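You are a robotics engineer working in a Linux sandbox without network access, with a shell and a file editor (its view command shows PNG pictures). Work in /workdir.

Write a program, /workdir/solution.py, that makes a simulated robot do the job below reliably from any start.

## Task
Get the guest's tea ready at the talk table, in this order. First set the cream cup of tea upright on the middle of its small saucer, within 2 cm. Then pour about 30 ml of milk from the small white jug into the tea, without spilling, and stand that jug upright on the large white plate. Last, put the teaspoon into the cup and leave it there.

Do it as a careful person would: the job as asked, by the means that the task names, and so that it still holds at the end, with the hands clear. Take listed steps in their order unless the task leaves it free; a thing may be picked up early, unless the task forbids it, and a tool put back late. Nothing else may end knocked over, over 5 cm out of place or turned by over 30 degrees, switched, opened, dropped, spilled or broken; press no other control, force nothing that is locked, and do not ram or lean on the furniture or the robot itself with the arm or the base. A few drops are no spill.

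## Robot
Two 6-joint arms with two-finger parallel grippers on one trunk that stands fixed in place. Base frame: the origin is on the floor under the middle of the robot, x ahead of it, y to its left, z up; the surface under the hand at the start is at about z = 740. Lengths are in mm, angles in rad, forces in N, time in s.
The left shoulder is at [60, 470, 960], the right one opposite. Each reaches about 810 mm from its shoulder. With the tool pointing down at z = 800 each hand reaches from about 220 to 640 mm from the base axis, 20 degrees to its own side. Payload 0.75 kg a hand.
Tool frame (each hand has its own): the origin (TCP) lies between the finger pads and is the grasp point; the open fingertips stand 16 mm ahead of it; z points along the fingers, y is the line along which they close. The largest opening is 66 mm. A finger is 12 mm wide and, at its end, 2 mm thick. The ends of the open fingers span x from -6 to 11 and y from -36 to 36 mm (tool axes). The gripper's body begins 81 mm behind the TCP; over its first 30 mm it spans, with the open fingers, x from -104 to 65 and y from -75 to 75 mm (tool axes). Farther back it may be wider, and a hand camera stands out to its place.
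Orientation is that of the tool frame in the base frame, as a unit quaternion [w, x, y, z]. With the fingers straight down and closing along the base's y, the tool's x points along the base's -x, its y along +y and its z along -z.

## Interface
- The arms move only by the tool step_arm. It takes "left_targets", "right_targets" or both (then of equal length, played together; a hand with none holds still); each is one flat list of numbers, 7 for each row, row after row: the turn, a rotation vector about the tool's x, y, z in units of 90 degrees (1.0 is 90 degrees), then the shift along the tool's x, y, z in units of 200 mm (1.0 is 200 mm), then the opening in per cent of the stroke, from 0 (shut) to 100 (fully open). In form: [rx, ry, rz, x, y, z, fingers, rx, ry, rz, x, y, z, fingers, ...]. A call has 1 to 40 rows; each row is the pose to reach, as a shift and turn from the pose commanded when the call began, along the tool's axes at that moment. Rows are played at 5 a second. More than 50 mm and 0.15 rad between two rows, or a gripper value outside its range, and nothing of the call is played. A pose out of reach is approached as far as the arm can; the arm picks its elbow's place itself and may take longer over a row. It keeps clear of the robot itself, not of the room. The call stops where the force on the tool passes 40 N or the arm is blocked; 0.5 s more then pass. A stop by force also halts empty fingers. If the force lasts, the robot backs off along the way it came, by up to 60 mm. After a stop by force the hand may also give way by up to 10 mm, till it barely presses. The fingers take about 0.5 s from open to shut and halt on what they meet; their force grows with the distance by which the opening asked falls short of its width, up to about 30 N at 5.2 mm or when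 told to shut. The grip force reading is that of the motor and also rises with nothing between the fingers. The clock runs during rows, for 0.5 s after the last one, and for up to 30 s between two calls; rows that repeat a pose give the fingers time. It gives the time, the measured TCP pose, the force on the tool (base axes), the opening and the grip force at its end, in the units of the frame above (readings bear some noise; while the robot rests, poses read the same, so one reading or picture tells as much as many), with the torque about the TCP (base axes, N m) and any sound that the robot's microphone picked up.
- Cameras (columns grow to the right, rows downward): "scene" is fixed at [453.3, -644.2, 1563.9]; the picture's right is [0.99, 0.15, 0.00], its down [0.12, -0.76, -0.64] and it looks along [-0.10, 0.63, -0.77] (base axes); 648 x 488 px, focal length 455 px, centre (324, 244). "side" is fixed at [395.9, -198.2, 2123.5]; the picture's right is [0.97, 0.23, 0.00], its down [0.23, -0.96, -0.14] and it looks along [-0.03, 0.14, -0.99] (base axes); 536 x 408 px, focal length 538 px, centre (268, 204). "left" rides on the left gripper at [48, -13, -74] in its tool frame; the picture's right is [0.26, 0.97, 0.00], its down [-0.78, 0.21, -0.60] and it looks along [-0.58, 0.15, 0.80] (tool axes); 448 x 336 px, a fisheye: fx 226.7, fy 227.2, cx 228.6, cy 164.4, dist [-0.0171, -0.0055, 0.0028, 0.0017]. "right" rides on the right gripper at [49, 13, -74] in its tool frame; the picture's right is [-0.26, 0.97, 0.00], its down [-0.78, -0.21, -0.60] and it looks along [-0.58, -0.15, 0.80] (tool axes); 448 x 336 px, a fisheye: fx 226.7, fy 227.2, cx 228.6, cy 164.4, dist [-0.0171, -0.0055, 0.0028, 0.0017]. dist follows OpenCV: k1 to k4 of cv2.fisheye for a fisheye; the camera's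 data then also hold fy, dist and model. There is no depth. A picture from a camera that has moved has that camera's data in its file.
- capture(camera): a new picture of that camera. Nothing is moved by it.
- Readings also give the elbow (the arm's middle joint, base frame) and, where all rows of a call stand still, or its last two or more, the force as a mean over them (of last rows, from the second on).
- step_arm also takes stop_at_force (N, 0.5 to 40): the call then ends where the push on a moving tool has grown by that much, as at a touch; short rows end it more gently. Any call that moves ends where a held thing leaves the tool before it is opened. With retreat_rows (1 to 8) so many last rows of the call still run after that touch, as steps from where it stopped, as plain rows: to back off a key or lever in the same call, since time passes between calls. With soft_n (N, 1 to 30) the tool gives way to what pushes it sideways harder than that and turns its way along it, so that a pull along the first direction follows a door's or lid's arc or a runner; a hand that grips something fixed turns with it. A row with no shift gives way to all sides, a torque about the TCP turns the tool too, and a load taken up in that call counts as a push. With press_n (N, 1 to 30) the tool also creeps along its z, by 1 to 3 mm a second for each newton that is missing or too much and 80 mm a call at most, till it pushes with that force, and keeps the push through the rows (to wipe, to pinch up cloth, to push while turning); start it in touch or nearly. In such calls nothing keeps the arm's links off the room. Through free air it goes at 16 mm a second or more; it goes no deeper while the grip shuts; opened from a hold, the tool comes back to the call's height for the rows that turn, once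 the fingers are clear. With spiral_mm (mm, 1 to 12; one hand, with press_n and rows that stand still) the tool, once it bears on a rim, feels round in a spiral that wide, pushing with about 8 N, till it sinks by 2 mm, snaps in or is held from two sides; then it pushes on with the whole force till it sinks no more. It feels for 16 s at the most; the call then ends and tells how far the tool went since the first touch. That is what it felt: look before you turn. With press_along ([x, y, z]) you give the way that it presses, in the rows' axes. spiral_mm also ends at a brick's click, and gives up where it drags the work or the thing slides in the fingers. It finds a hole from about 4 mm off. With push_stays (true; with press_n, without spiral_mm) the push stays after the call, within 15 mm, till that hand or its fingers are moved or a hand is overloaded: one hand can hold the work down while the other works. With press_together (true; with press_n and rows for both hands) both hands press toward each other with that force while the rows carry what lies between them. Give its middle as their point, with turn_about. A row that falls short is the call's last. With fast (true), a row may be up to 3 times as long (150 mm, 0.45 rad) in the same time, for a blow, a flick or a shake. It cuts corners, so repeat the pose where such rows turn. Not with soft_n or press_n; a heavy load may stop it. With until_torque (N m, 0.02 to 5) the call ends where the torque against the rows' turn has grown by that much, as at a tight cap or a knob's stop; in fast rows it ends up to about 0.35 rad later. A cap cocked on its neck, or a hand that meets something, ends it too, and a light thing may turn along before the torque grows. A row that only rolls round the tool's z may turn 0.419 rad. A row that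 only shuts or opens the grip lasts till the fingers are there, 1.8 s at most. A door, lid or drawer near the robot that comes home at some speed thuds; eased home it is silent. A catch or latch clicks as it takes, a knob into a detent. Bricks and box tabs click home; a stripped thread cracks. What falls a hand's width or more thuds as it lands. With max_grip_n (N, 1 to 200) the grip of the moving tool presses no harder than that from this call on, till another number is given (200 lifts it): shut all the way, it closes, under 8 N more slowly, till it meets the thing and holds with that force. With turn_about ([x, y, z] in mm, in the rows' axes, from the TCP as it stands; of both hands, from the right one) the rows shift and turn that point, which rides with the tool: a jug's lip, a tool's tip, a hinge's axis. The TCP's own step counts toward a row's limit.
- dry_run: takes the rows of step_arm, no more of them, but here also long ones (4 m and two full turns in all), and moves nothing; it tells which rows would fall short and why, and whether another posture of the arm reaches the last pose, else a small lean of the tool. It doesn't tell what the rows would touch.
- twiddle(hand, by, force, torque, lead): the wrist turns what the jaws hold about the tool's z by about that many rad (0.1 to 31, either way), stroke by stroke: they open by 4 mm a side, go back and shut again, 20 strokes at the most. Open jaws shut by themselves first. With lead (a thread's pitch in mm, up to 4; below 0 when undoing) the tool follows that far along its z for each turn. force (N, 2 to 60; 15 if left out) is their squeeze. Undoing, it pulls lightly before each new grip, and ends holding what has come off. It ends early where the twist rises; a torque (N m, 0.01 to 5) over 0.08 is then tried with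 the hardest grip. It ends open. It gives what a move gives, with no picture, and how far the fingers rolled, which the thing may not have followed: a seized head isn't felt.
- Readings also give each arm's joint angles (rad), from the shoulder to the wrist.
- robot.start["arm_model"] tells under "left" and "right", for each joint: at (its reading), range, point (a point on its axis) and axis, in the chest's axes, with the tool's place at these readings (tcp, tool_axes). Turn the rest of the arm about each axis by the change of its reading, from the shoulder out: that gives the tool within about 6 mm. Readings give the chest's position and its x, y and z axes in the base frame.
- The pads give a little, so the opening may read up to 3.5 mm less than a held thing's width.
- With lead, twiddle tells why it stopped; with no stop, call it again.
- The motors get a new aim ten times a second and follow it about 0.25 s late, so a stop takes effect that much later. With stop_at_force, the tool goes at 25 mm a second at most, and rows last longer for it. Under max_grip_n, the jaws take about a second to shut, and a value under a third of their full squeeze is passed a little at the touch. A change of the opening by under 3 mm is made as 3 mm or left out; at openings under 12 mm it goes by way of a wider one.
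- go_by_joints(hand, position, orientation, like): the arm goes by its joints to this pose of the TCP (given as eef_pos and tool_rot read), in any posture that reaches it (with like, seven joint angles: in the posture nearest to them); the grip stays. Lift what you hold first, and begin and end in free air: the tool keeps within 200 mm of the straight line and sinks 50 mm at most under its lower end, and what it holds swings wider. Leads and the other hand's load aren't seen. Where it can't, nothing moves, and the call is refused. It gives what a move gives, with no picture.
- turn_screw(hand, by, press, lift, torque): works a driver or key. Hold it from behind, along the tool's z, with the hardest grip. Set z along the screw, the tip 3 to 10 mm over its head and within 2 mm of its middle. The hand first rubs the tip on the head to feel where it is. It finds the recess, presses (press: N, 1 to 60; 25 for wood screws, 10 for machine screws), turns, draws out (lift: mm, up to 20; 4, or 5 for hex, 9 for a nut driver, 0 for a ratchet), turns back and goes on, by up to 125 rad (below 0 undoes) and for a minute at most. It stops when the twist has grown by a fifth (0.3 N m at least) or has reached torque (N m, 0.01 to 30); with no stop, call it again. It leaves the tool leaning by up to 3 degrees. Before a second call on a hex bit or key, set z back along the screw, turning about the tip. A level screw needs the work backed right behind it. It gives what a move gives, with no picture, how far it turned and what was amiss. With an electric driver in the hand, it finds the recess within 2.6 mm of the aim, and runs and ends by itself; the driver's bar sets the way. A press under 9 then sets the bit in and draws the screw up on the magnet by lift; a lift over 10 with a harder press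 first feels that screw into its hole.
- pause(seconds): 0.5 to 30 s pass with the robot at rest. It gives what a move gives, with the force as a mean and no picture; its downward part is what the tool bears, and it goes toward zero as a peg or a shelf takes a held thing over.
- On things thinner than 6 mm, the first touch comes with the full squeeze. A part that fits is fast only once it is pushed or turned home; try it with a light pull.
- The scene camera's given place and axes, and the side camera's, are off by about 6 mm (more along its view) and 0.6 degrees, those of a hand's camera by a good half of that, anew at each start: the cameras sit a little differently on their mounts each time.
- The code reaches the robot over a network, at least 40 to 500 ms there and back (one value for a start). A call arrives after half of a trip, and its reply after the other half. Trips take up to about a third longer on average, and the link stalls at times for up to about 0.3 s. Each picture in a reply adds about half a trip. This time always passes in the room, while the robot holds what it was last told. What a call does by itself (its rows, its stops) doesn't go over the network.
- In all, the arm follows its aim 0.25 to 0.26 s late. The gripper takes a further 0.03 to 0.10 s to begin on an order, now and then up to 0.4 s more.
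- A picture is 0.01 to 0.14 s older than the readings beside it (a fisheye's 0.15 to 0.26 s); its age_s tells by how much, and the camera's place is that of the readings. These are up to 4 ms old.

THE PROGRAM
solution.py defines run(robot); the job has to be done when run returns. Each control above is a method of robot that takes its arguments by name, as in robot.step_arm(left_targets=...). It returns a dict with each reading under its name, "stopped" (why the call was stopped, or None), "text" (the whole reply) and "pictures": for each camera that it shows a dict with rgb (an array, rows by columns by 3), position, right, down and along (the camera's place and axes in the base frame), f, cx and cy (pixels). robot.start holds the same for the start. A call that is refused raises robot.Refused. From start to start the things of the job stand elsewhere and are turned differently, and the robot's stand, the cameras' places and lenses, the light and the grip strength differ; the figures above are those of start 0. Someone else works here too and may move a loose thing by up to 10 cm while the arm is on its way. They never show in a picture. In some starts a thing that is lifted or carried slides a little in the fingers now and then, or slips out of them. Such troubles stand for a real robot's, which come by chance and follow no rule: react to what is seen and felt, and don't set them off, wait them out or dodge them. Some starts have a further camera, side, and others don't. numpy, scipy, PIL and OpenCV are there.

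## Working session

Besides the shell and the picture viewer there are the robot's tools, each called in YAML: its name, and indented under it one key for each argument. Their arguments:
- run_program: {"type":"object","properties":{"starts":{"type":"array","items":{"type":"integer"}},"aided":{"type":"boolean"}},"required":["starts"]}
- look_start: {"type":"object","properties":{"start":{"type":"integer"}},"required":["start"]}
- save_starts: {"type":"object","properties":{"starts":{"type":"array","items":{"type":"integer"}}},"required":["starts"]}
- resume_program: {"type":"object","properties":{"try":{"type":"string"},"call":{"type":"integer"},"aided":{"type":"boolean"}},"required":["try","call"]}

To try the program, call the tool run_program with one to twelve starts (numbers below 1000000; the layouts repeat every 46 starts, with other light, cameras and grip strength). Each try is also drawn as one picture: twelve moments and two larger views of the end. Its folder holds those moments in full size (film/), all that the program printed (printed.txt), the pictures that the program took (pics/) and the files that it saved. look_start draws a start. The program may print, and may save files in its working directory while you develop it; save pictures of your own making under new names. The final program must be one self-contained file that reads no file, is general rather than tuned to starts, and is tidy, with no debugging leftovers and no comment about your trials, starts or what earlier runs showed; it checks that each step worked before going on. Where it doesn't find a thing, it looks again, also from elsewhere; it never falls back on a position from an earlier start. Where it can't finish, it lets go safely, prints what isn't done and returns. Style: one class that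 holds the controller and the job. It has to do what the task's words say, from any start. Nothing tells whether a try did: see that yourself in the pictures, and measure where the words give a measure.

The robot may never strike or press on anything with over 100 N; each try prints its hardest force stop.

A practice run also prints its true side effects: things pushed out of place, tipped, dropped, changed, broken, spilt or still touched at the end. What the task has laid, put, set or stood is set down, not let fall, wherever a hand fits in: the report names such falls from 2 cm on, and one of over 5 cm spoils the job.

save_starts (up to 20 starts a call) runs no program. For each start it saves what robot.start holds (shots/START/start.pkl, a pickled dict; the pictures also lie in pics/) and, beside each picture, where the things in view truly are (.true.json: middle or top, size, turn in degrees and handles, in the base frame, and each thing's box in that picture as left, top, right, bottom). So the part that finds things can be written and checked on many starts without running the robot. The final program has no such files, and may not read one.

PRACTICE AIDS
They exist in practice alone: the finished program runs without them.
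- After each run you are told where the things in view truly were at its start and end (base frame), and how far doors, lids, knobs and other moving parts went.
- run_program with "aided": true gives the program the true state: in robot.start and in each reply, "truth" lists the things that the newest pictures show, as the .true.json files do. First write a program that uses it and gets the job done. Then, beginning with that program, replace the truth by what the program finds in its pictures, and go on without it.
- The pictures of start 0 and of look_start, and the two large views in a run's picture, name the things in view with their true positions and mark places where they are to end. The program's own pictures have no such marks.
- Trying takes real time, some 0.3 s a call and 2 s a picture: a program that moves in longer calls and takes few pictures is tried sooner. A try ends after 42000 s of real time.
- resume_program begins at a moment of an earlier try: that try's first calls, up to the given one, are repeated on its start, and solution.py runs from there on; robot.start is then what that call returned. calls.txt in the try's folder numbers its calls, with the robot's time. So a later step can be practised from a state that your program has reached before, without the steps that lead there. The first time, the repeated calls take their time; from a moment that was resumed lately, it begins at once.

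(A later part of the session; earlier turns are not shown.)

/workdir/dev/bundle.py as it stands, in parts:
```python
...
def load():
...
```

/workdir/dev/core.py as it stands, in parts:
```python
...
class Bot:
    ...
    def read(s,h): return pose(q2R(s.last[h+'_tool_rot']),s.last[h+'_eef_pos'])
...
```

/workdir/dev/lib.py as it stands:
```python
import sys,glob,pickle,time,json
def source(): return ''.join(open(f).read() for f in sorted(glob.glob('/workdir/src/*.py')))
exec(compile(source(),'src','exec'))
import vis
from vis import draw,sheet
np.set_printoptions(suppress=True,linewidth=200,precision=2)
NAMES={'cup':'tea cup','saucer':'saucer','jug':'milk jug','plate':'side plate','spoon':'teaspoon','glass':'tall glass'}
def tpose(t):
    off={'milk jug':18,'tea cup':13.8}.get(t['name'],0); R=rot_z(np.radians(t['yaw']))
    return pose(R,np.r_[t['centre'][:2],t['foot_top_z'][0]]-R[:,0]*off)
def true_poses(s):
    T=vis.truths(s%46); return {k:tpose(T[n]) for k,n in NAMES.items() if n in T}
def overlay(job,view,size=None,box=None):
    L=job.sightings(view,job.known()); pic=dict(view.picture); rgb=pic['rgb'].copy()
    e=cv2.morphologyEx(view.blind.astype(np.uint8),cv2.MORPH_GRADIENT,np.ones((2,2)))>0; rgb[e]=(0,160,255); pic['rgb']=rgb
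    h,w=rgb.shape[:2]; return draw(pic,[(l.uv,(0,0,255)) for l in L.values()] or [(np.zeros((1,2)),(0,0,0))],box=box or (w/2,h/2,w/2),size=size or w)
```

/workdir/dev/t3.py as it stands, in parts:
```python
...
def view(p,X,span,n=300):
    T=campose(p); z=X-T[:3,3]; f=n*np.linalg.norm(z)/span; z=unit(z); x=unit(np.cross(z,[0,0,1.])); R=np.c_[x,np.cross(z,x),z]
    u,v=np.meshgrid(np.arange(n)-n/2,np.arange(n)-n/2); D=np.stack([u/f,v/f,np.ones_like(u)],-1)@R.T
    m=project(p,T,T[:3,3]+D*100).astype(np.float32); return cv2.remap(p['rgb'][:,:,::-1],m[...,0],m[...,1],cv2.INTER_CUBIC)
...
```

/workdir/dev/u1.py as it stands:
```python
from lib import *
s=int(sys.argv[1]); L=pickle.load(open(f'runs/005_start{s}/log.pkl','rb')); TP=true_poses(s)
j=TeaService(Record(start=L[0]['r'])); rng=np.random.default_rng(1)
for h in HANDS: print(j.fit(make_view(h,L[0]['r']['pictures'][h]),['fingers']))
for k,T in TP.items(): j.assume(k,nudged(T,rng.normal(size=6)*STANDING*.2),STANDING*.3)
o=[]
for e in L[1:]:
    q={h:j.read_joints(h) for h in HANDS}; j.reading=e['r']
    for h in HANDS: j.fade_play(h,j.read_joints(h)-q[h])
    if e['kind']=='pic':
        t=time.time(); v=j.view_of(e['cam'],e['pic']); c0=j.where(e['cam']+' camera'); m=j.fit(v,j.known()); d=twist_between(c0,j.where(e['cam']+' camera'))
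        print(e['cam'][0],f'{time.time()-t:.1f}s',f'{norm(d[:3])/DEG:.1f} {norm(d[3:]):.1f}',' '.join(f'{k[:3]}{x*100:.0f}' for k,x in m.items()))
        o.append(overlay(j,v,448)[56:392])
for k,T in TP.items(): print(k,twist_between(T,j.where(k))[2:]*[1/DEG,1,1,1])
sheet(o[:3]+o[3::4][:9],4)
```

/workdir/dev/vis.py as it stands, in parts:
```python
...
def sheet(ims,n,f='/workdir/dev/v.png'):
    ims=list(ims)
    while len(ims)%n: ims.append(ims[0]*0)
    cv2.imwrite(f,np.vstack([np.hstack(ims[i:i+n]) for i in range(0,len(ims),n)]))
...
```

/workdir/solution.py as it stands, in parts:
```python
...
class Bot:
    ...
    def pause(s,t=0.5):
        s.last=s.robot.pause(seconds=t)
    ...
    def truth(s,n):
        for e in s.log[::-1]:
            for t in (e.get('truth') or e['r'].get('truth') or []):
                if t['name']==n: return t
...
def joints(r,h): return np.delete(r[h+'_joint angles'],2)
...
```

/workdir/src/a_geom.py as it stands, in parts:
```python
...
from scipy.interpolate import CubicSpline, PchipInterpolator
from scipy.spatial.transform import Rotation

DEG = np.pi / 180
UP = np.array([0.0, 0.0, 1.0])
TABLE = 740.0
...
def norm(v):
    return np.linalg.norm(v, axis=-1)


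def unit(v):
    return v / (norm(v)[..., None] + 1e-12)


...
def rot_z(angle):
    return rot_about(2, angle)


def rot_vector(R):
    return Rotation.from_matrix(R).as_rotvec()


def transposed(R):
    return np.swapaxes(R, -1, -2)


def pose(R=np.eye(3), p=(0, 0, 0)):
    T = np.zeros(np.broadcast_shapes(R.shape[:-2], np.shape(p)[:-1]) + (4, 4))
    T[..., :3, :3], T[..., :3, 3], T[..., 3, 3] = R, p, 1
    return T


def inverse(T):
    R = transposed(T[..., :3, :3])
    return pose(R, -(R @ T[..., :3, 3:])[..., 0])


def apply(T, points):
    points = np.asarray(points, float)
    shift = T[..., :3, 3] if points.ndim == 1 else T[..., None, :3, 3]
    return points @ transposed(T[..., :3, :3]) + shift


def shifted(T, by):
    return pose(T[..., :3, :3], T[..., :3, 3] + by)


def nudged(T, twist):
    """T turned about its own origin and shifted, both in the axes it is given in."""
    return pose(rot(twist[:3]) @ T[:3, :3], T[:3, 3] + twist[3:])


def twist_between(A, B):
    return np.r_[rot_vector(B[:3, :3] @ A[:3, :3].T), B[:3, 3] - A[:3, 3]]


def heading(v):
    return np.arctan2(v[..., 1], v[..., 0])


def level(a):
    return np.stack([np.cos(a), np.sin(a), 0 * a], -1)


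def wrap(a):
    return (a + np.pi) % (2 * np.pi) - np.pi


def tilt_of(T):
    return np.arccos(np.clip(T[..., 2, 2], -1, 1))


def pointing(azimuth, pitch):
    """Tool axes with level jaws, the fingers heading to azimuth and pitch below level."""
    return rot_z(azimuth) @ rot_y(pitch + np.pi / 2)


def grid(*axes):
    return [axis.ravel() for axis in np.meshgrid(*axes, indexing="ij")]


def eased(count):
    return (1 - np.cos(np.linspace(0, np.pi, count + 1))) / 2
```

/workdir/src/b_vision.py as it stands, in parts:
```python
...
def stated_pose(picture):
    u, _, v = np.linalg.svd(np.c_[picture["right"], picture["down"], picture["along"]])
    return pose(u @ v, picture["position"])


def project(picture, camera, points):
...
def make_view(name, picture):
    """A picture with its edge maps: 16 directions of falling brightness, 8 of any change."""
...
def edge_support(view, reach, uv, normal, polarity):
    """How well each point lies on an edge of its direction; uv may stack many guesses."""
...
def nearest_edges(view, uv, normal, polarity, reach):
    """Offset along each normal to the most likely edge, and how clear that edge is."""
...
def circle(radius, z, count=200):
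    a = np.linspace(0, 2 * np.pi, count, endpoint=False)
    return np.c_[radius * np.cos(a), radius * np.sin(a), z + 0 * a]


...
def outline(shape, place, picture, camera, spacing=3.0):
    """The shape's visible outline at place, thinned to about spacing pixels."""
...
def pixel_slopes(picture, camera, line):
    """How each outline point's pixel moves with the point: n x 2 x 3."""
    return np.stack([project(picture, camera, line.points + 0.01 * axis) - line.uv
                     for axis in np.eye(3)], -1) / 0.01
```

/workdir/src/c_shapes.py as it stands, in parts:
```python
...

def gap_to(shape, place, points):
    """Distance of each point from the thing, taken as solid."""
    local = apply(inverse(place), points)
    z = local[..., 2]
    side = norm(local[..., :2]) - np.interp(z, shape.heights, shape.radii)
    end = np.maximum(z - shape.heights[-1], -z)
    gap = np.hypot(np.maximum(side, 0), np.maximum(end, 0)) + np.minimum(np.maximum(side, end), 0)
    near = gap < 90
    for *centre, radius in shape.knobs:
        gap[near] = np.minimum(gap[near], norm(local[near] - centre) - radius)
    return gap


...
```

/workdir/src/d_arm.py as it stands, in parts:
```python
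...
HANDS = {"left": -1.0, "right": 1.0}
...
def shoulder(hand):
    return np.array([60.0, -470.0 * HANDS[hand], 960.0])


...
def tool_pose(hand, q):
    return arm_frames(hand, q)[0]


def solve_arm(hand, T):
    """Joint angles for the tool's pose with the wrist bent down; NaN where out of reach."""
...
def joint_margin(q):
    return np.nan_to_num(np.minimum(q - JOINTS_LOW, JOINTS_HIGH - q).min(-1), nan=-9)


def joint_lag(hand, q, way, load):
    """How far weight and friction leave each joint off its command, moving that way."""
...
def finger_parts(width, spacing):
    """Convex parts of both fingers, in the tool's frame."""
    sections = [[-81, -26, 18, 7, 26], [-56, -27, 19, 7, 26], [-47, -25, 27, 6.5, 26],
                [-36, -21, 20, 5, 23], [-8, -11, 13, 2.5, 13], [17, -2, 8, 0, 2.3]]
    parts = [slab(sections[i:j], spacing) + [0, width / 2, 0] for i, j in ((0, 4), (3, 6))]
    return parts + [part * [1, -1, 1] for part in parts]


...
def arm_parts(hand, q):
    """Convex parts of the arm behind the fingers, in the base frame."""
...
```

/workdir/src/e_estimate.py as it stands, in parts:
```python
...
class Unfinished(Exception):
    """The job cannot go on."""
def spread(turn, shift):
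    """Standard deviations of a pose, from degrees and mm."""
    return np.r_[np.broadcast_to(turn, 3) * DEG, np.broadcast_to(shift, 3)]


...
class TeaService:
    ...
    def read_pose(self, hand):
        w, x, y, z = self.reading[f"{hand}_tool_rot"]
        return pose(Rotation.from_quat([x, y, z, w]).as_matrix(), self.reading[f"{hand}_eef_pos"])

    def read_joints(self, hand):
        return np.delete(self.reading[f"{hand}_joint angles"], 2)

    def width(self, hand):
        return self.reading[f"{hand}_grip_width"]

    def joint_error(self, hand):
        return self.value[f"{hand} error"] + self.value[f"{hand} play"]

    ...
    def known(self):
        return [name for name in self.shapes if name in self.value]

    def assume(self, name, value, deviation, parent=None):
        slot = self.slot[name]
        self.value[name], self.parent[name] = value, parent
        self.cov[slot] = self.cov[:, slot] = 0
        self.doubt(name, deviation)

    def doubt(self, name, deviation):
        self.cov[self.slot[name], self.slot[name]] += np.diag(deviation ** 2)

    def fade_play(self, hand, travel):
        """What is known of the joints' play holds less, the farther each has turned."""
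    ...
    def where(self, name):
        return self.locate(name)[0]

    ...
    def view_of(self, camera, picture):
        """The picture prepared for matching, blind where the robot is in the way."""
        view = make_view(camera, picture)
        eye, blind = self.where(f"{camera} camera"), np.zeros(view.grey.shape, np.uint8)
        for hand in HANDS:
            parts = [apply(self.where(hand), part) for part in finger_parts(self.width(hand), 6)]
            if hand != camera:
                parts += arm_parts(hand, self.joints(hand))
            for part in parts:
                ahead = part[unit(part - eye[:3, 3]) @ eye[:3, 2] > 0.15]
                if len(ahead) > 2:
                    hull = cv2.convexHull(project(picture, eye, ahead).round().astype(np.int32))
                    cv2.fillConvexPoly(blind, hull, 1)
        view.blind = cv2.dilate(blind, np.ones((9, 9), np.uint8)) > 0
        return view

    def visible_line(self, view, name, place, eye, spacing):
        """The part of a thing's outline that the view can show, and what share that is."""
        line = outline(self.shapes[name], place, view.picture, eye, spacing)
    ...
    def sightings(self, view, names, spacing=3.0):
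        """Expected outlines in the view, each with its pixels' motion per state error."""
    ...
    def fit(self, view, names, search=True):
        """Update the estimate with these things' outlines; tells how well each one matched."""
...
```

View /workdir/dev/v.png

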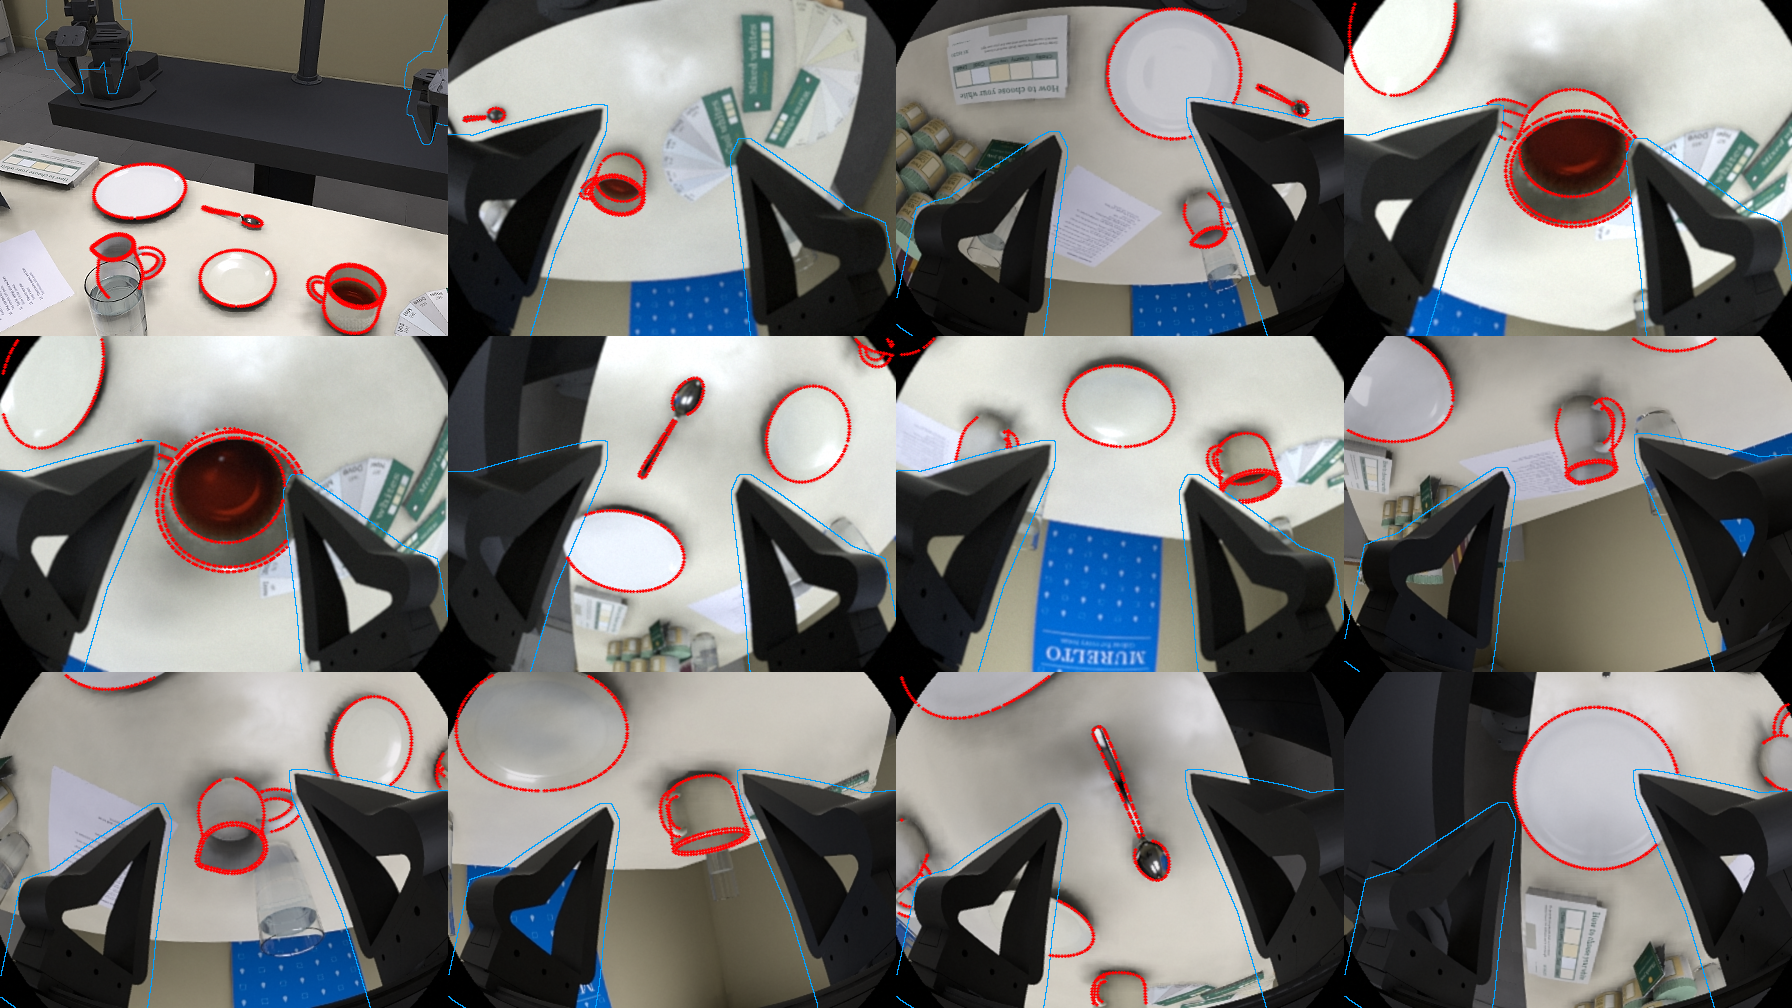

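```bash
cd /workdir; export OMP_NUM_THREADS=1; python3 - <<'E'
s=open('src/e_estimate.py').read()
s=s.replace('''        view.blind = cv2.dilate(blind, np.ones((9, 9), np.uint8)) > 0
''','''        view.blind = cv2.dilate(blind, np.ones((9, 9), np.uint8)) > 0
        if "dist" in picture:
            v, u = np.indices(blind.shape)
            view.blind |= np.hypot(u - picture["cx"], v - picture["cy"]) > 1.03 * picture["f"]
''')
s+='''
    def scan(self, view, name, corner, far_corner, step, yaws, z):
        """Edge support of the thing standing at each place of a grid: places and scores."""
        eye, shape = self.where(f"{view.name} camera"), self.shapes[name]
        spots = np.stack(grid(*[np.arange(a, b, step) for a, b in zip(corner, far_corner)], [z]), 1)
        tile = np.clip(0.15 * (eye[2, 3] - z), 25, 100)
        tiles = np.unique(spots // tile, axis=0, return_inverse=True)[1].ravel()
        scores = np.zeros((len(yaws), len(spots)))
        for members in (tiles == i for i in range(tiles.max() + 1)):
            middle = spots[members].mean(0)
            distance = norm(middle - eye[:3, 3])
            if (middle - eye[:3, 3]) @ eye[:3, 2] < 0.35 * distance:
                continue
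            reach = int(np.clip(round(0.6 * step * view.picture["f"] / distance), 1, 5))
            for i, yaw in enumerate(yaws):
                line = outline(shape, pose(rot_z(yaw), middle), view.picture, eye, 3.0 + reach)
                slopes = pixel_slopes(view.picture, eye, line).reshape(-1, 3)
                moved = ((spots[members] - middle) @ slopes.T).reshape(members.sum(), -1, 2)
                support = edge_support(view, reach, line.uv + moved, line.normal, line.polarity)
                scores[i, members] = support.sum(1) / (len(line.uv) + 10)
        return pose(rot_z(yaws[scores.argmax(0)]), spots), scores.max(0)

    def match_at(self, view, name, place):
        line = self.visible_line(view, name, place, self.where(f"{view.name} camera"), 3.0)[0]
        if len(line.uv) < 12:
            return 0.0
        offset, clear = nearest_edges(view, line.uv, line.normal, line.polarity, 2.5)
        return (clear / (1 + (0.6 * offset) ** 2) ** 2).sum() / (len(clear) + 10)

    def candidates(self, view, name, corner, far_corner, z=TABLE):
        """The likeliest places of the thing in that region, as (match, pose), best first."""
        turns = self.shapes[name].turns
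        yaws = np.arange(0, 360, 15 if name == "spoon" else 90 if turns else 360) * DEG
        places, scores = self.scan(view, name, corner, far_corner, 5, yaws, z)
        for other in set(self.known()) - {name}:
            if self.parent[other] is None and abs(self.where(other)[2, 3] - z) < 3:
                apart = 0.8 * (max(self.shapes[name].radii) + max(self.shapes[other].radii))
                scores[norm(places[:, :3, 3] - self.where(other)[:3, 3]) < apart] = 0
        found = []
        while len(found) < 4 and scores.max() > 0.05:
            place = places[scores.argmax()]
            scores[norm(places[:, :3, 3] - place[:3, 3]) < 30] = 0
            for half, step, swing in ((9, 3, 180), (3, 1, 8)):
                yaws = heading(place[:3, 0]) + np.linspace(-swing, swing, 37 if swing > 8 else 9) * DEG
                near, score = self.scan(view, name, place[:2, 3] - half, place[:2, 3] + half + 1,
                                        step, yaws if turns else yaws[:1], z)
                place = near[score.argmax()]
            found.append((self.match_at(view, name, place), place, score.max()))
        return sorted(found, key=lambda item: -item[0])
'''
open('src/e_estimate.py','w').write(s)
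E
cat > dev/u2.py <<'E'
from lib import *
out=[]
for s in range(int(sys.argv[1]),36,2):
    r=pickle.load(open(f'shots/{s}/start.pkl','rb')); TP=true_poses(s)
    for cam in('scene','side'):
        j=TeaService(Record(start=r)); v=j.view_of(cam,r['pictures'][cam])
        for k in('plate','cup','saucer','spoon','jug','glass'):
            t=time.time(); C=j.candidates(v,k,(190,-470),(780,380)); t=time.time()-t
            share=j.visible_line(v,k,TP[k],j.where(cam+' camera'),3)[1] if k in TP else -1
            out.append((s,cam,k,t,share,[(m,sc,T,k in TP and norm(T[:2,3]-TP[k][:2,3])<28, abs(wrap(heading(T[:3,0])-heading(TP[k][:3,0])))/DEG if k in TP else 0) for m,T,sc in C]))
pickle.dump(out,open(f'/tmp/u2_{sys.argv[1]}.pkl','wb'))
E
cat > dev/u2b.py <<'E'
from lib import *
O=pickle.load(open('/tmp/u2_0.pkl','rb'))+pickle.load(open('/tmp/u2_1.pkl','rb'))
for cam in('scene','side'):
  for k in('plate','cup','saucer','spoon','jug','glass'):
    o=[x for x in O if x[1]==cam and x[2]==k and x[4]>=0]; res=[]
    for i in(0,1):
        tr=np.array([max([c[i] for c in x[5] if c[3]],default=0) for x in o]); fa=np.array([max([c[i] for c in x[5] if not c[3]],default=0) for x in o])
        res.append(f"true{np.percentile(tr,[0,10,50])} false{np.percentile(fa,[50,90,100])} bad {[(x[0],round(float(x[4]),1)) for x,a,b in zip(o,tr,fa) if a<=b][:6]}")
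    print(cam,k,f'{np.mean([x[3] for x in o]):.1f}s',res[0],'\n          ',res[1], 'yawbad',[x[0] for x in o if k in('cup','jug','spoon') and x[5] and x[5][0][3] and x[5][0][4]>20])
E
time (python3 dev/u2.py 0 & python3 dev/u2.py 1; wait); python3 dev/u2b.py
```

```text
scene plate 0.2s true[0.49 0.61 0.76] false[0.31 0.36 0.41] bad [] 
           true[0.35 0.39 0.45] false[0.12 0.14 0.16] bad [] yawbad []
scene cup 0.7s true[0.65 0.67 0.77] false[0.49 0.55 0.58] bad [] 
           true[0.37 0.41 0.45] false[0.29 0.33 0.35] bad [] yawbad [0, 4, 28, 15]
scene saucer 0.1s true[0.5  0.57 0.66] false[0.33 0.4  0.44] bad [] 
           true[0.28 0.31 0.35] false[0.15 0.18 0.18] bad [] yawbad []
scene spoon 0.9s true[0.   0.48 0.68] false[0.43 0.5  0.53] bad [(26, 1.0), (13, 1.0)] 
           true[0.   0.3  0.38] false[0.26 0.28 0.29] bad [(26, 1.0), (34, 1.0), (13, 1.0)] yawbad []
scene jug 0.5s true[0.54 0.69 0.74] false[0.51 0.55 0.62] bad [] 
           true[0.37 0.39 0.43] false[0.22 0.27 0.29] bad [] yawbad [12]
scene glass 0.1s true[0.   0.06 0.76] false[0.43 0.51 0.52] bad [(11, 0.1), (19, 0.4)] 
           true[0.   0.02 0.39] false[0.29 0.3  0.31] bad [(12, 0.6), (30, 0.5), (11, 0.1), (19, 0.4)] yawbad []
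side plate 0.1s true[0.   0.62 0.75] false[0.28 0.34 0.39] bad [(30, 0.2), (33, 0.1)] 
           true[0.   0.18 0.34] false[0.1  0.12 0.13] bad [(30, 0.2), (33, 0.1)] yawbad []
side cup 0.6s true[0.5  0.57 0.65] false[0.49 0.56 0.59] bad [(8, 1.0)] 
           true[0.16 0.25 0.37] false[0.29 0.37 0.41] bad [(10, 0.4), (16, 0.7), (26, 0.9), (28, 0.5), (30, 0.6), (32, 0.2)] yawbad [24, 32]
side saucer 0.1s true[0.   0.   0.44] false[0.38 0.42 0.47] bad [(0, 0.9), (6, 1.0), (8, 1.0), (16, 0.8), (30, 1.0), (34, 1.0)] 
           true[0.   0.   0.18] false[0.13 0.16 0.17] bad [(0, 0.9), (6, 1.0), (8, 1.0), (16, 0.8), (34, 1.0), (3, 1.0)] yawbad []
side spoon 0.8s true[0.  0.  0.6] false[0.47 0.53 0.57] bad [(0, 0.4), (6, 0.6), (12, 0.2), (14, 0.7), (7, 0.1), (23, 0.5)] 
           true[0.   0.   0.33] false[0.24 0.27 0.29] bad [(0, 0.4), (2, 0.6), (6, 0.6), (12, 0.2), (14, 0.7), (24, 0.6)] yawbad []
side jug 0.5s true[0.54 0.65 0.71] false[0.5  0.56 0.58] bad [] 
           true[0.19 0.32 0.37] false[0.25 0.28 0.34] bad [(8, 1.0), (30, 0.5)] yawbad []
side glass 0.1s true[0.62 0.69 0.73] false[0.49 0.52 0.61] bad [] 
           true[0.23 0.32 0.4 ] false[0.28 0.31 0.36] bad [] yawbad []
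real	1m31.996s
user	2m55.610s
sys	0m1.227s
```

```bash
cd /workdir; ls src dev
tail -5 src/e_estimate.py
```

```text
dev:
bundle.pkl
bundle.py
bundle2.pkl
bundle2.py
core.py
e1.py
e2.py
e3.py
lib.py
m1.png
m2.png
m3.png
m4.png
mont.py
shapes_dev.py
sheet.py
showlog.py
t1.py
t10.py
t2.py
t3.py
t4.py
t5.py
t6.py
t7.py
t8.py
t9.py
tab.py
u1.py
u2.py
u2b.py
v.png
views0.pkl
vis.py

src:
a_geom.py
b_vision.py
c_shapes.py
d_arm.py
e_estimate.py
                near, score = self.scan(view, name, place[:2, 3] - half, place[:2, 3] + half + 1,
                                        step, yaws if turns else yaws[:1], z)
                place = near[score.argmax()]
            found.append((self.match_at(view, name, place), place, score.max()))
        return sorted(found, key=lambda item: -item[0])
```

```bash
cd /workdir; export OMP_NUM_THREADS=1; cat > dev/u3.py <<'E'
from lib import *
def ortho(pic,z,x0=-100,x1=900,y0=-800,y1=600,st=2.2):
    X,Y=np.meshgrid(np.arange(x1,x0,-st),np.arange(y1,y0,-st),indexing='ij'); uv=project(pic,stated_pose(pic),np.stack([X,Y,z+0*X],-1)).astype(np.float32)
    im=cv2.remap((255*(pic['rgb'][:,:,::-1]/255.)**.6).astype(np.uint8),uv[...,0],uv[...,1],cv2.INTER_LINEAR)
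    for x in range(x0,x1,100): cv2.line(im,(0,int((x1-x)/st)),(2000,int((x1-x)/st)),(0,0,255),1); cv2.putText(im,str(x),(0,int((x1-x)/st)-2),0,.4,(0,255,255))
    for y in range(y0,y1,100): cv2.line(im,(int((y1-y)/st),0),(int((y1-y)/st),2000),(0,0,255),1); cv2.putText(im,str(y),(int((y1-y)/st)+1,12),0,.35,(0,255,255))
    return im
o=[]
for s,c,z in((6,'scene',833),(8,'scene',833),(6,'side',833),(6,'side',740),(3,'side',740),(11,'scene',740)):
    r=pickle.load(open(f'shots/{s}/start.pkl','rb')); o.append(ortho(r['pictures'][c],z))
sheet(o,3)
E
python3 dev/u3.py
```

```text
(no output)
```

View /workdir/dev/v.png

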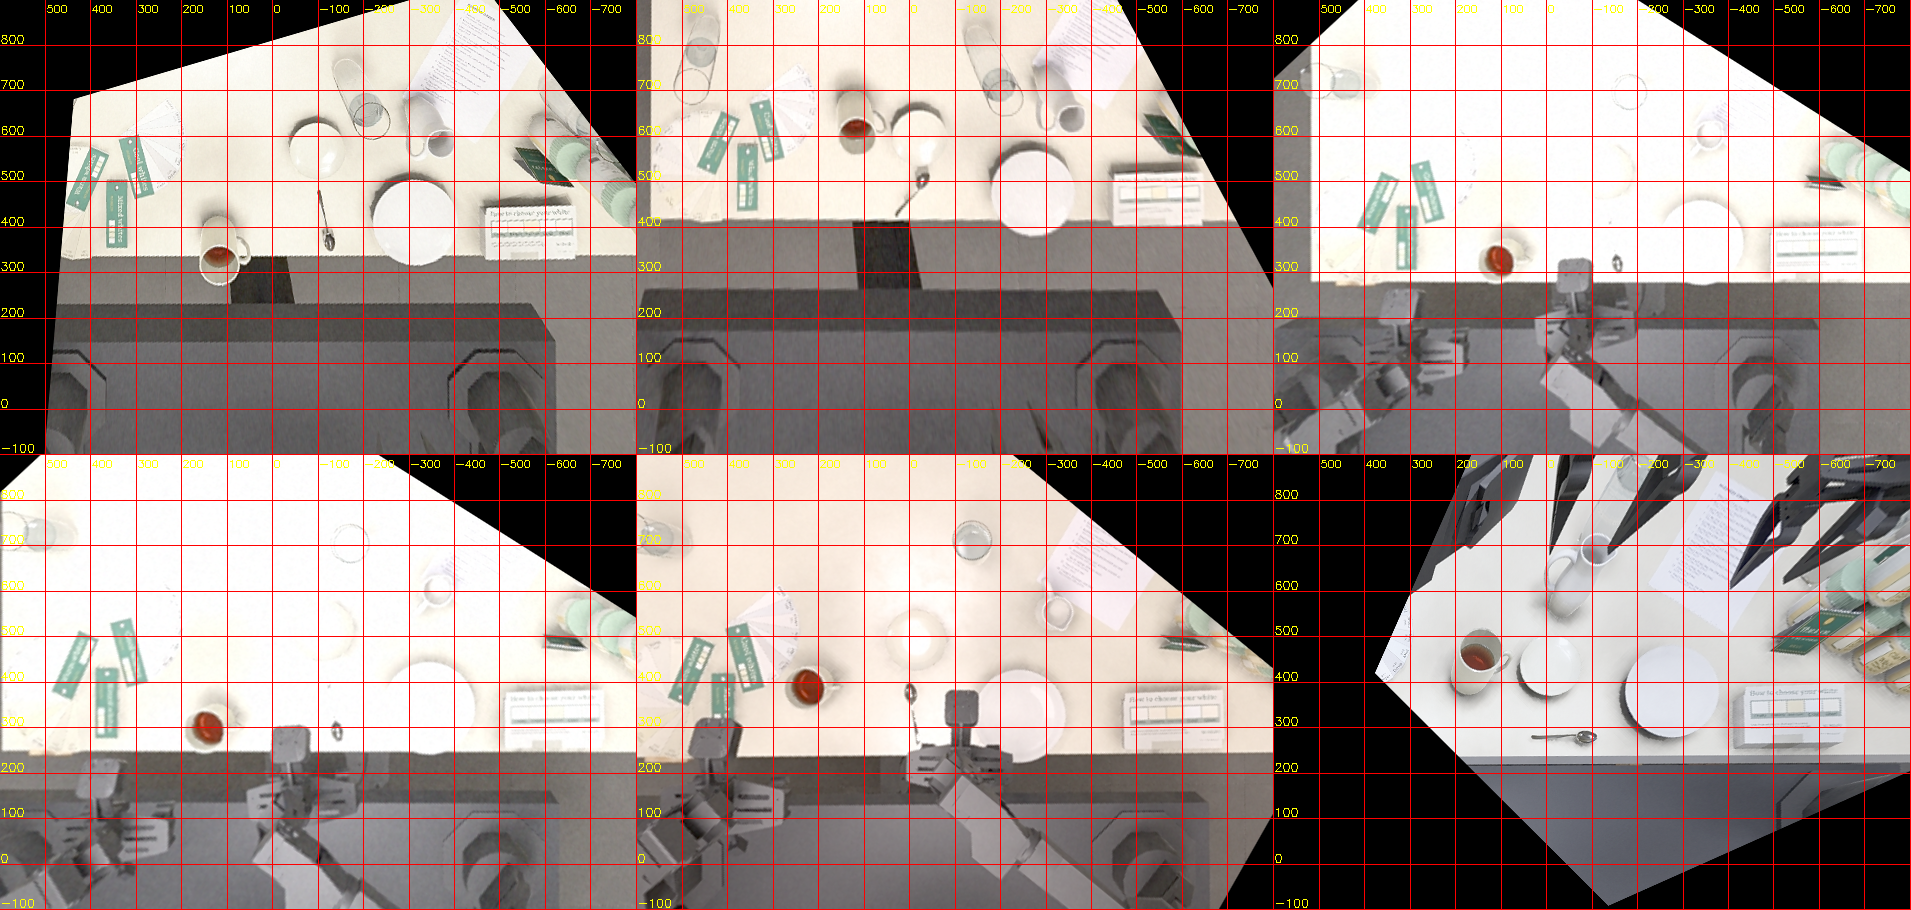

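```bash
cd /workdir; export OMP_NUM_THREADS=1; sed -i 's/^from scipy.spatial.transform import Rotation/from scipy.spatial import cKDTree\nfrom scipy.spatial.transform import Rotation/' src/a_geom.py
cat >> src/d_arm.py <<'E'


def stride(hand, path):
    """Length of each step of a joint path, a rad of turn counting as 300 mm."""
    T = tool_pose(hand, path)
    turn = norm(rot_vector(transposed(T[:-1, :3, :3]) @ T[1:, :3, :3]))
    joint = np.abs(np.diff(path, axis=0)).max(1)
    return np.maximum(norm(np.diff(T[:, :3, 3], axis=0)), 300 * np.maximum(turn, joint))


def blend(A, B, count=12):
    """Poses along the straight way from A to B."""
    twist = twist_between(A, B)
    return np.array([nudged(A, share * twist) for share in np.linspace(0, 1, count)])


def gap_to_room(points):
    """Distance from the table, the robot's own platform and the unexplored table ends."""
    x, y, z = np.moveaxis(points, -1, 0)
    platform = np.maximum(x - 185, z - 850)
    ends = np.maximum(np.maximum(450 - np.abs(y), 400 - x), z - 990)
    return np.minimum(z - TABLE, np.minimum(platform, ends))
E
cat > src/f_motion.py <<'E'

    # ------------------------------------------------------------ moving

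    def held_by(self, hand):
        return [name for name in self.known() if self.parent[name] == hand]

    def clearance(self, hand, path, width=None, touching=(), load=None):
        """Least gap around the arm and its load at each posture.

        The fingers and the load may meet the things named in touching, and the table with them.
        """
        T = tool_pose(hand, path)
        front = finger_parts(self.width(hand) if width is None else width, 14)
        held = self.held_by(hand)
        loads = [load] if load else [(name, self.value[name]) for name in held]
        front += [apply(grip, skin(self.shapes[name])) for name, grip in loads]
        front, back = apply(T, np.vstack(front)), np.concatenate(arm_parts(hand, path), -2)
        everything = np.concatenate([front, back], -2)
        gap = gap_to_room(back if touching else everything).min(-1)
        for name in set(self.known()) - set(held) - {name for name, _ in loads}:
            points, place = back if name in touching else everything, self.where(name)
            near = norm(points - place[:3, 3]).min(-1) < 220
            extra = 12 if name == "glass" else 0
            gap[near] = np.minimum(gap[near],
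                                   gap_to(self.shapes[name], place, points[near]).min(-1) - extra)
        other, = set(HANDS) - {hand}
        cloud = np.vstack(arm_parts(other, self.joints(other))
                          + [apply(self.where(other), np.vstack(finger_parts(66, 14)))])
        apart = cKDTree(cloud).query(everything[..., ::3, :], distance_upper_bound=120)[0]
        return np.minimum(gap, apart.min(-1) - 35)

    def send(self, hand, commands, **options):
        """Play the commanded poses; False if the call was stopped."""
        arm = self.arms[hand]
        for first in range(0, len(commands), 40):
            steps = inverse(arm.command) @ commands[first:first + 40]
            rows = np.c_[rot_vector(steps[:, :3, :3]) / (90 * DEG), steps[:, :3, 3] / 200,
                         np.full(len(steps), arm.grip)]
            before = self.read_joints(hand)
            self.reading = self.robot.step_arm(**{f"{hand}_targets": rows.ravel().tolist()},
                                               **options)
            self.fade_play(hand, self.read_joints(hand) - before)
            arm.command = arm.command @ steps[-1]
            if self.reading["stopped"]:
                arm.command = self.read_pose(hand)
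                return False
        return True

    def drive(self, hand, postures, learn=True):
        """Run through true postures, five a second, leading each joint by its known lag."""
        arm, at = self.arms[hand], self.read_joints(hand)
        commands, moved = [solve_arm(hand, arm.command)], np.zeros(6, bool)
        for goal in postures - self.joint_error(hand):
            moves = np.abs(goal - at) > 0.0012
            arm.way = np.where(moves, np.sign(goal - at), arm.way)
            at, moved = np.where(moves, goal, at), moved | moves
            learned = (arm.way > 0).astype(int), np.arange(6)
            command = goal - joint_lag(hand, goal, arm.way, arm.load) - arm.lag[learned]
            count = int(stride(hand, np.array([commands[-1], command]))[0] / 40) + 1
            commands += list(np.linspace(commands[-1], command, count + 1)[1:])
        if not self.send(hand, tool_pose(hand, np.array(commands[1:] + commands[-1:]))):
            return False
        if learn:
            missed = np.where(moved, self.read_joints(hand) - goal, 0)
            arm.lag[learned] = np.clip(arm.lag[learned] + missed, -1.5 * DEG, 1.5 * DEG)
        return True

    def follow(self, hand, path, pace=35, within=2.5, learn=True):
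        """Follow a joint path at up to pace mm a row and settle on its end."""
        if joint_margin(path).min() < -0.2:
            raise Unfinished(f"the {hand} arm cannot reach far enough")
        run = np.r_[0, np.cumsum(stride(hand, path) + 1e-6)]
        rows = int(1.57 * run[-1] / pace) + 2
        legs = rows // 35 + 1
        for leg in range(legs):
            along = (leg + eased(-(-rows // legs))[1:]) * run[-1] / legs
            if not self.drive(hand, np.stack([np.interp(along, run, q) for q in path.T], 1), learn):
                return False
        for _ in range(3 * learn):
            if stride(hand, np.array([self.joints(hand), path[-1]]))[0] < within:
                break
            if not self.drive(hand, path[-1:]):
                return False
        return True

    def straight(self, hand, T, **options):
        return self.follow(hand, solve_arm(hand, blend(self.where(hand), T)), **options)

    def route(self, hand, goal, margin=15):
        """A clear joint path to the goal posture: direct, or by way of raised ends."""
        start = self.joints(hand)
        ends = np.array([start, goal])
        needed = min(margin, self.clearance(hand, ends).min() - 2)

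        def raised(q, by):
            T = tool_pose(hand, q)
            inward = level(heading(shoulder(hand) - T[:3, 3]))
            for back in (0, 0.3, 0.8):
                way = solve_arm(hand, blend(T, shifted(T, by * (UP + back * inward)), 6))
                if joint_margin(way).min() >= min(0, joint_margin(q)) - 1e-3:
                    return way
            return q[None]

        rises = sorted(zip(*grid([0, 50, 100, 160, 230], [0, 50, 100, 160, 230])), key=sum)
        for leave, arrive in rises:
            out, back = raised(start, leave), raised(goal, arrive)[::-1]
            path = np.vstack([out, np.linspace(out[-1], back[0], 30), back])
            if self.clearance(hand, path).min() >= needed:
                return path
        return None

    def travel(self, hand, T, **options):
        path = self.route(hand, solve_arm(hand, T))
        return path is not None and self.follow(hand, path, **options)

    def set_grip(self, hand, width, **options):
        arm = self.arms[hand]
        arm.grip = float(np.clip(width / 0.66, 0, 100))
        self.send(hand, np.array([arm.command] * 3), **options)

    def park(self, hand):
        side = HANDS[hand]
        return self.travel(hand, pose(pointing(20 * DEG * side, 90 * DEG), [300, -340 * side, 1010]),
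                           within=15)
E
python3 - <<'E'
s=open('/workdir/src/c_shapes.py').read()
s=s.replace('''def gap_to(shape''','''def skin(shape):
    """Points that cover the thing's outside."""
    rings = [circle(radius, z, 14) for z, radius in zip(shape.heights, shape.radii) if radius]
    corners = np.vstack([np.eye(3), -np.eye(3)])
    return np.vstack(rings + [knob[:3] + knob[3] * corners for knob in shape.knobs])


def gap_to(shape''')
open('/workdir/src/c_shapes.py','w').write(s)
E
cat > dev/harness.py <<'E'


import pickle, time, traceback
np.set_printoptions(suppress=True,linewidth=200,precision=1)
NAMES={'cup':'tea cup','saucer':'saucer','jug':'milk jug','plate':'side plate','spoon':'teaspoon','glass':'tall glass'}
class Tap:
    def __init__(s,robot): s.robot=robot; s.start=robot.start; s.Refused=robot.Refused; s.log=[dict(call='start',args={},r=robot.start)]; s.truth={}; s.note(robot.start)
    def note(s,r):
        for t in r.get('truth') or []: s.truth[t['name']]=t
    def __getattr__(s,n):
        def call(**kw):
            r=getattr(s.robot,n)(**kw); s.log.append(dict(call=n,args=kw,r=r)); s.note(r)
            if r.get('stopped'): print('STOP',len(s.log)-1,r['stopped'])
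            if 'out of reach' in r.get('text',''): print('REACH',len(s.log)-1)
            for l in r.get('text','').split('\n'):
                if 'sound' in l or 'heard' in l: print(len(s.log)-1,l[:120])
            return r
        return call
    def save(s): pickle.dump(s.log,open('log.pkl','wb'))
def tpose(t):
    off={'milk jug':18,'tea cup':13.8}.get(t['name'],0); R=rot_z(np.radians(t['yaw']))
    return pose(R,np.r_[t['centre'][:2],t['foot_top_z'][0]]-R[:,0]*off)
def keep(job,view,tag=''):
    L=job.sightings(view,job.known()); job.robot.log[-1].update(tag=tag,lines={k:l.uv for k,l in L.items()},eye=job.where(view.name+' camera'),poses={k:job.where(k) for k in job.known()+list(HANDS)})
class Dev(TeaService):
    def look(s,cam,tag='',quiet=False):
        v=s.view_of(cam,s.robot.capture(camera=cam)['pictures'][cam]); m=s.fit(v,s.known()); keep(s,v,tag)
        if not quiet: print(len(s.robot.log)-1,cam,tag,' '.join(f'{k[:3]}{x*100:.0f}' for k,x in m.items()))
        return v
    def tr(s,k):
        t=s.robot.truth[NAMES[k]]; return f"{k} {t['centre']} yaw {t['yaw']} tilt {t['tilt']} z {t['foot_top_z']}"
    def begin(s):
        for h in HANDS: s.fit(make_view(h,s.robot.start['pictures'][h]),['fingers'])
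        for h,side in HANDS.items():
            T=pose(pointing(20*DEG*side,90*DEG),[300,-340*side,1010]); x,y,z,w=Rotation.from_matrix(T[:3,:3]).as_quat()
            s.reading=s.robot.go_by_joints(hand=h,position=T[:3,3].tolist(),orientation=[w,x,y,z]); s.arms[h].command=T
        s.reading=s.robot.pause(seconds=0.5)
        v=s.view_of('scene',s.robot.capture(camera='scene')['pictures']['scene'])
        for k in s.shapes:
            if NAMES[k] in s.robot.truth: s.assume(k,tpose(s.robot.truth[NAMES[k]]),STANDING*[1,1,.1,.1,.1,1])
        if 'glass' not in s.value: s.assume('glass',s.candidates(v,'glass',(600,-250),(800,-30))[0][1],STANDING*.5)
        s.fit(v,s.known()); keep(s,v)
        for h in HANDS: s.look(h,quiet=True)
    def attach(s,k,h,dev=spread(4,3)): s.assume(k,inverse(s.where(h))@s.where(k),dev,h)
    def detach(s,k,z):
        T=s.where(k); s.assume(k,pose(rot_z(heading(T[:3,0])),[*T[:2,3],z]),spread([1,1,6],[5,5,1.5]))
    def vantage(s,h,X,dist=230,pitch=55):
        az,p,d=grid(np.arange(-180,180,10)*DEG,np.array([0,-10,10,-20,20])*DEG+pitch*DEG,[dist,dist*1.25,dist*1.6]); ray=unit(np.array([-.42,-.15*HANDS[h],.9]))
        R=pointing(az,p); T=pose(R,X-R@s.value[h+' camera'][:3,3]-d[:,None]*(R@ray)); q=solve_arm(h,T); ok=joint_margin(q)>.1
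        c=np.full(len(q),-99.); c[ok]=s.clearance(h,q[ok]); cost=np.where(c>25,d/dist*2+np.abs(p-pitch*DEG)+.3*np.abs(q-s.joints(h)).sum(1),1e9)
        for i in np.argsort(np.nan_to_num(cost,nan=1e9))[:8]:
            if cost[i]<1e8 and s.travel(h,T[i],within=8): return True
        print('no vantage'); return False
def run(robot):
    tap=Tap(robot)
    try: experiment(Dev(tap))
    except Exception: print(traceback.format_exc()[-700:])
    finally: tap.save()
E
cat > dev/x1.py <<'E'
def experiment(j):
    j.begin(); h='left'; C=j.where('cup'); c=C[:3,3]; az0=heading(c-shoulder(h))
    j.vantage('right',c+[0,0,60],230,30); j.look('right')
    for tilt,depth in((0,20),(30,20),(55,18)):
        C=j.where('cup'); c=C[:3,3]; az=az0+35*DEG; R=pointing(az,(90-tilt)*DEG)
        def grasp():
            c=j.where('cup')[:3,3]; tip=c+41.5*R[:,1]+(72-depth)*UP
            return pose(R,tip-R@[3,0,17]-level(az)*0+level(az)*depth*np.tan(tilt*DEG)*.5)
        G=grasp(); print('travel',j.travel(h,shifted(G,[0,0,70]))); j.look(h,'hover'); j.set_grip(h,30)
        j.straight(h,shifted(grasp(),[0,0,35]),pace=12,within=1); j.look(h,'near')
        G=grasp(); j.straight(h,G,pace=8,within=1); print('err',twist_between(G,j.where(h))*([1/DEG]*3+[1]*3)); j.look(h,'at')
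        j.set_grip(h,0); print('w',j.width(h),j.reading[h+'_finger_force']); j.attach('cup',h); j.look(h,'shut'); j.look('right','shut'); print(j.tr('cup'))
        j.arms[h].load=.35; j.straight(h,shifted(G,[0,0,25]),pace=6); j.doubt('cup',spread(5,3)); j.look(h,'up'); j.look('right','up'); print(j.tr('cup'),'est tilt',tilt_of(j.where('cup'))/DEG,j.where('cup')[:3,3],j.width(h))
        j.reading=j.robot.pause(seconds=10); j.look(h,'wait'); print(j.tr('cup'))
        j.straight(h,G,pace=5,learn=False); j.set_grip(h,30); j.arms[h].load=0; j.detach('cup',TABLE); j.straight(h,shifted(G,[0,0,50]),pace=10); j.look(h,'off'); print(j.tr('cup'),j.where('cup')[:3,3])
E
cat > dev/mk.sh <<'E'
#!/bin/bash
cd /workdir; cat src/*.py dev/harness.py "$@" > solution.py; python3 -m py_compile solution.py && echo built
E
chmod +x dev/mk.sh; dev/mk.sh dev/x1.py
cat > dev/show.py <<'E'
import sys,pickle,glob,numpy as np,cv2
sys.path.insert(0,'/workdir/dev')
from vis import sheet
# show.py RUN "idx expr" scale cols [raw]
L=pickle.load(open(glob.glob('/workdir/runs/'+sys.argv[1]+'*')[0]+'/log.pkl','rb')); P=[i for i,e in enumerate(L) if e['call']=='capture']
tags=lambda *t,cam=None:[i for i in P if L[i].get('tag') in t and cam in(None,L[i]['args']['camera'])]
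idx=eval(sys.argv[2]); sc=float(sys.argv[3]); o=[]
for i in idx:
    e=L[i]; pic=list(e['r']['pictures'].values())[0]; k=448*sc/pic['rgb'].shape[1]; im=cv2.resize(pic['rgb'][:,:,::-1],(int(448*sc),int(336*sc)),interpolation=cv2.INTER_CUBIC)
    if len(sys.argv)<6:
        for u in e.get('lines',{}).values():
            for x in (u[::2]+.5)*k-.5: cv2.circle(im,tuple(np.round(x*16).astype(int).tolist()),14,(0,200,0),-1,cv2.LINE_AA,4)
    if 'dist' in pic: im=im[::-1,::-1].copy()
    cv2.putText(im,f"{i} {e['args']['camera']} {e.get('tag','')}",(5,15),0,0.5,(0,0,255),1); o.append(im)
sheet(o,int(sys.argv[4]))
E
```

```text
built
```

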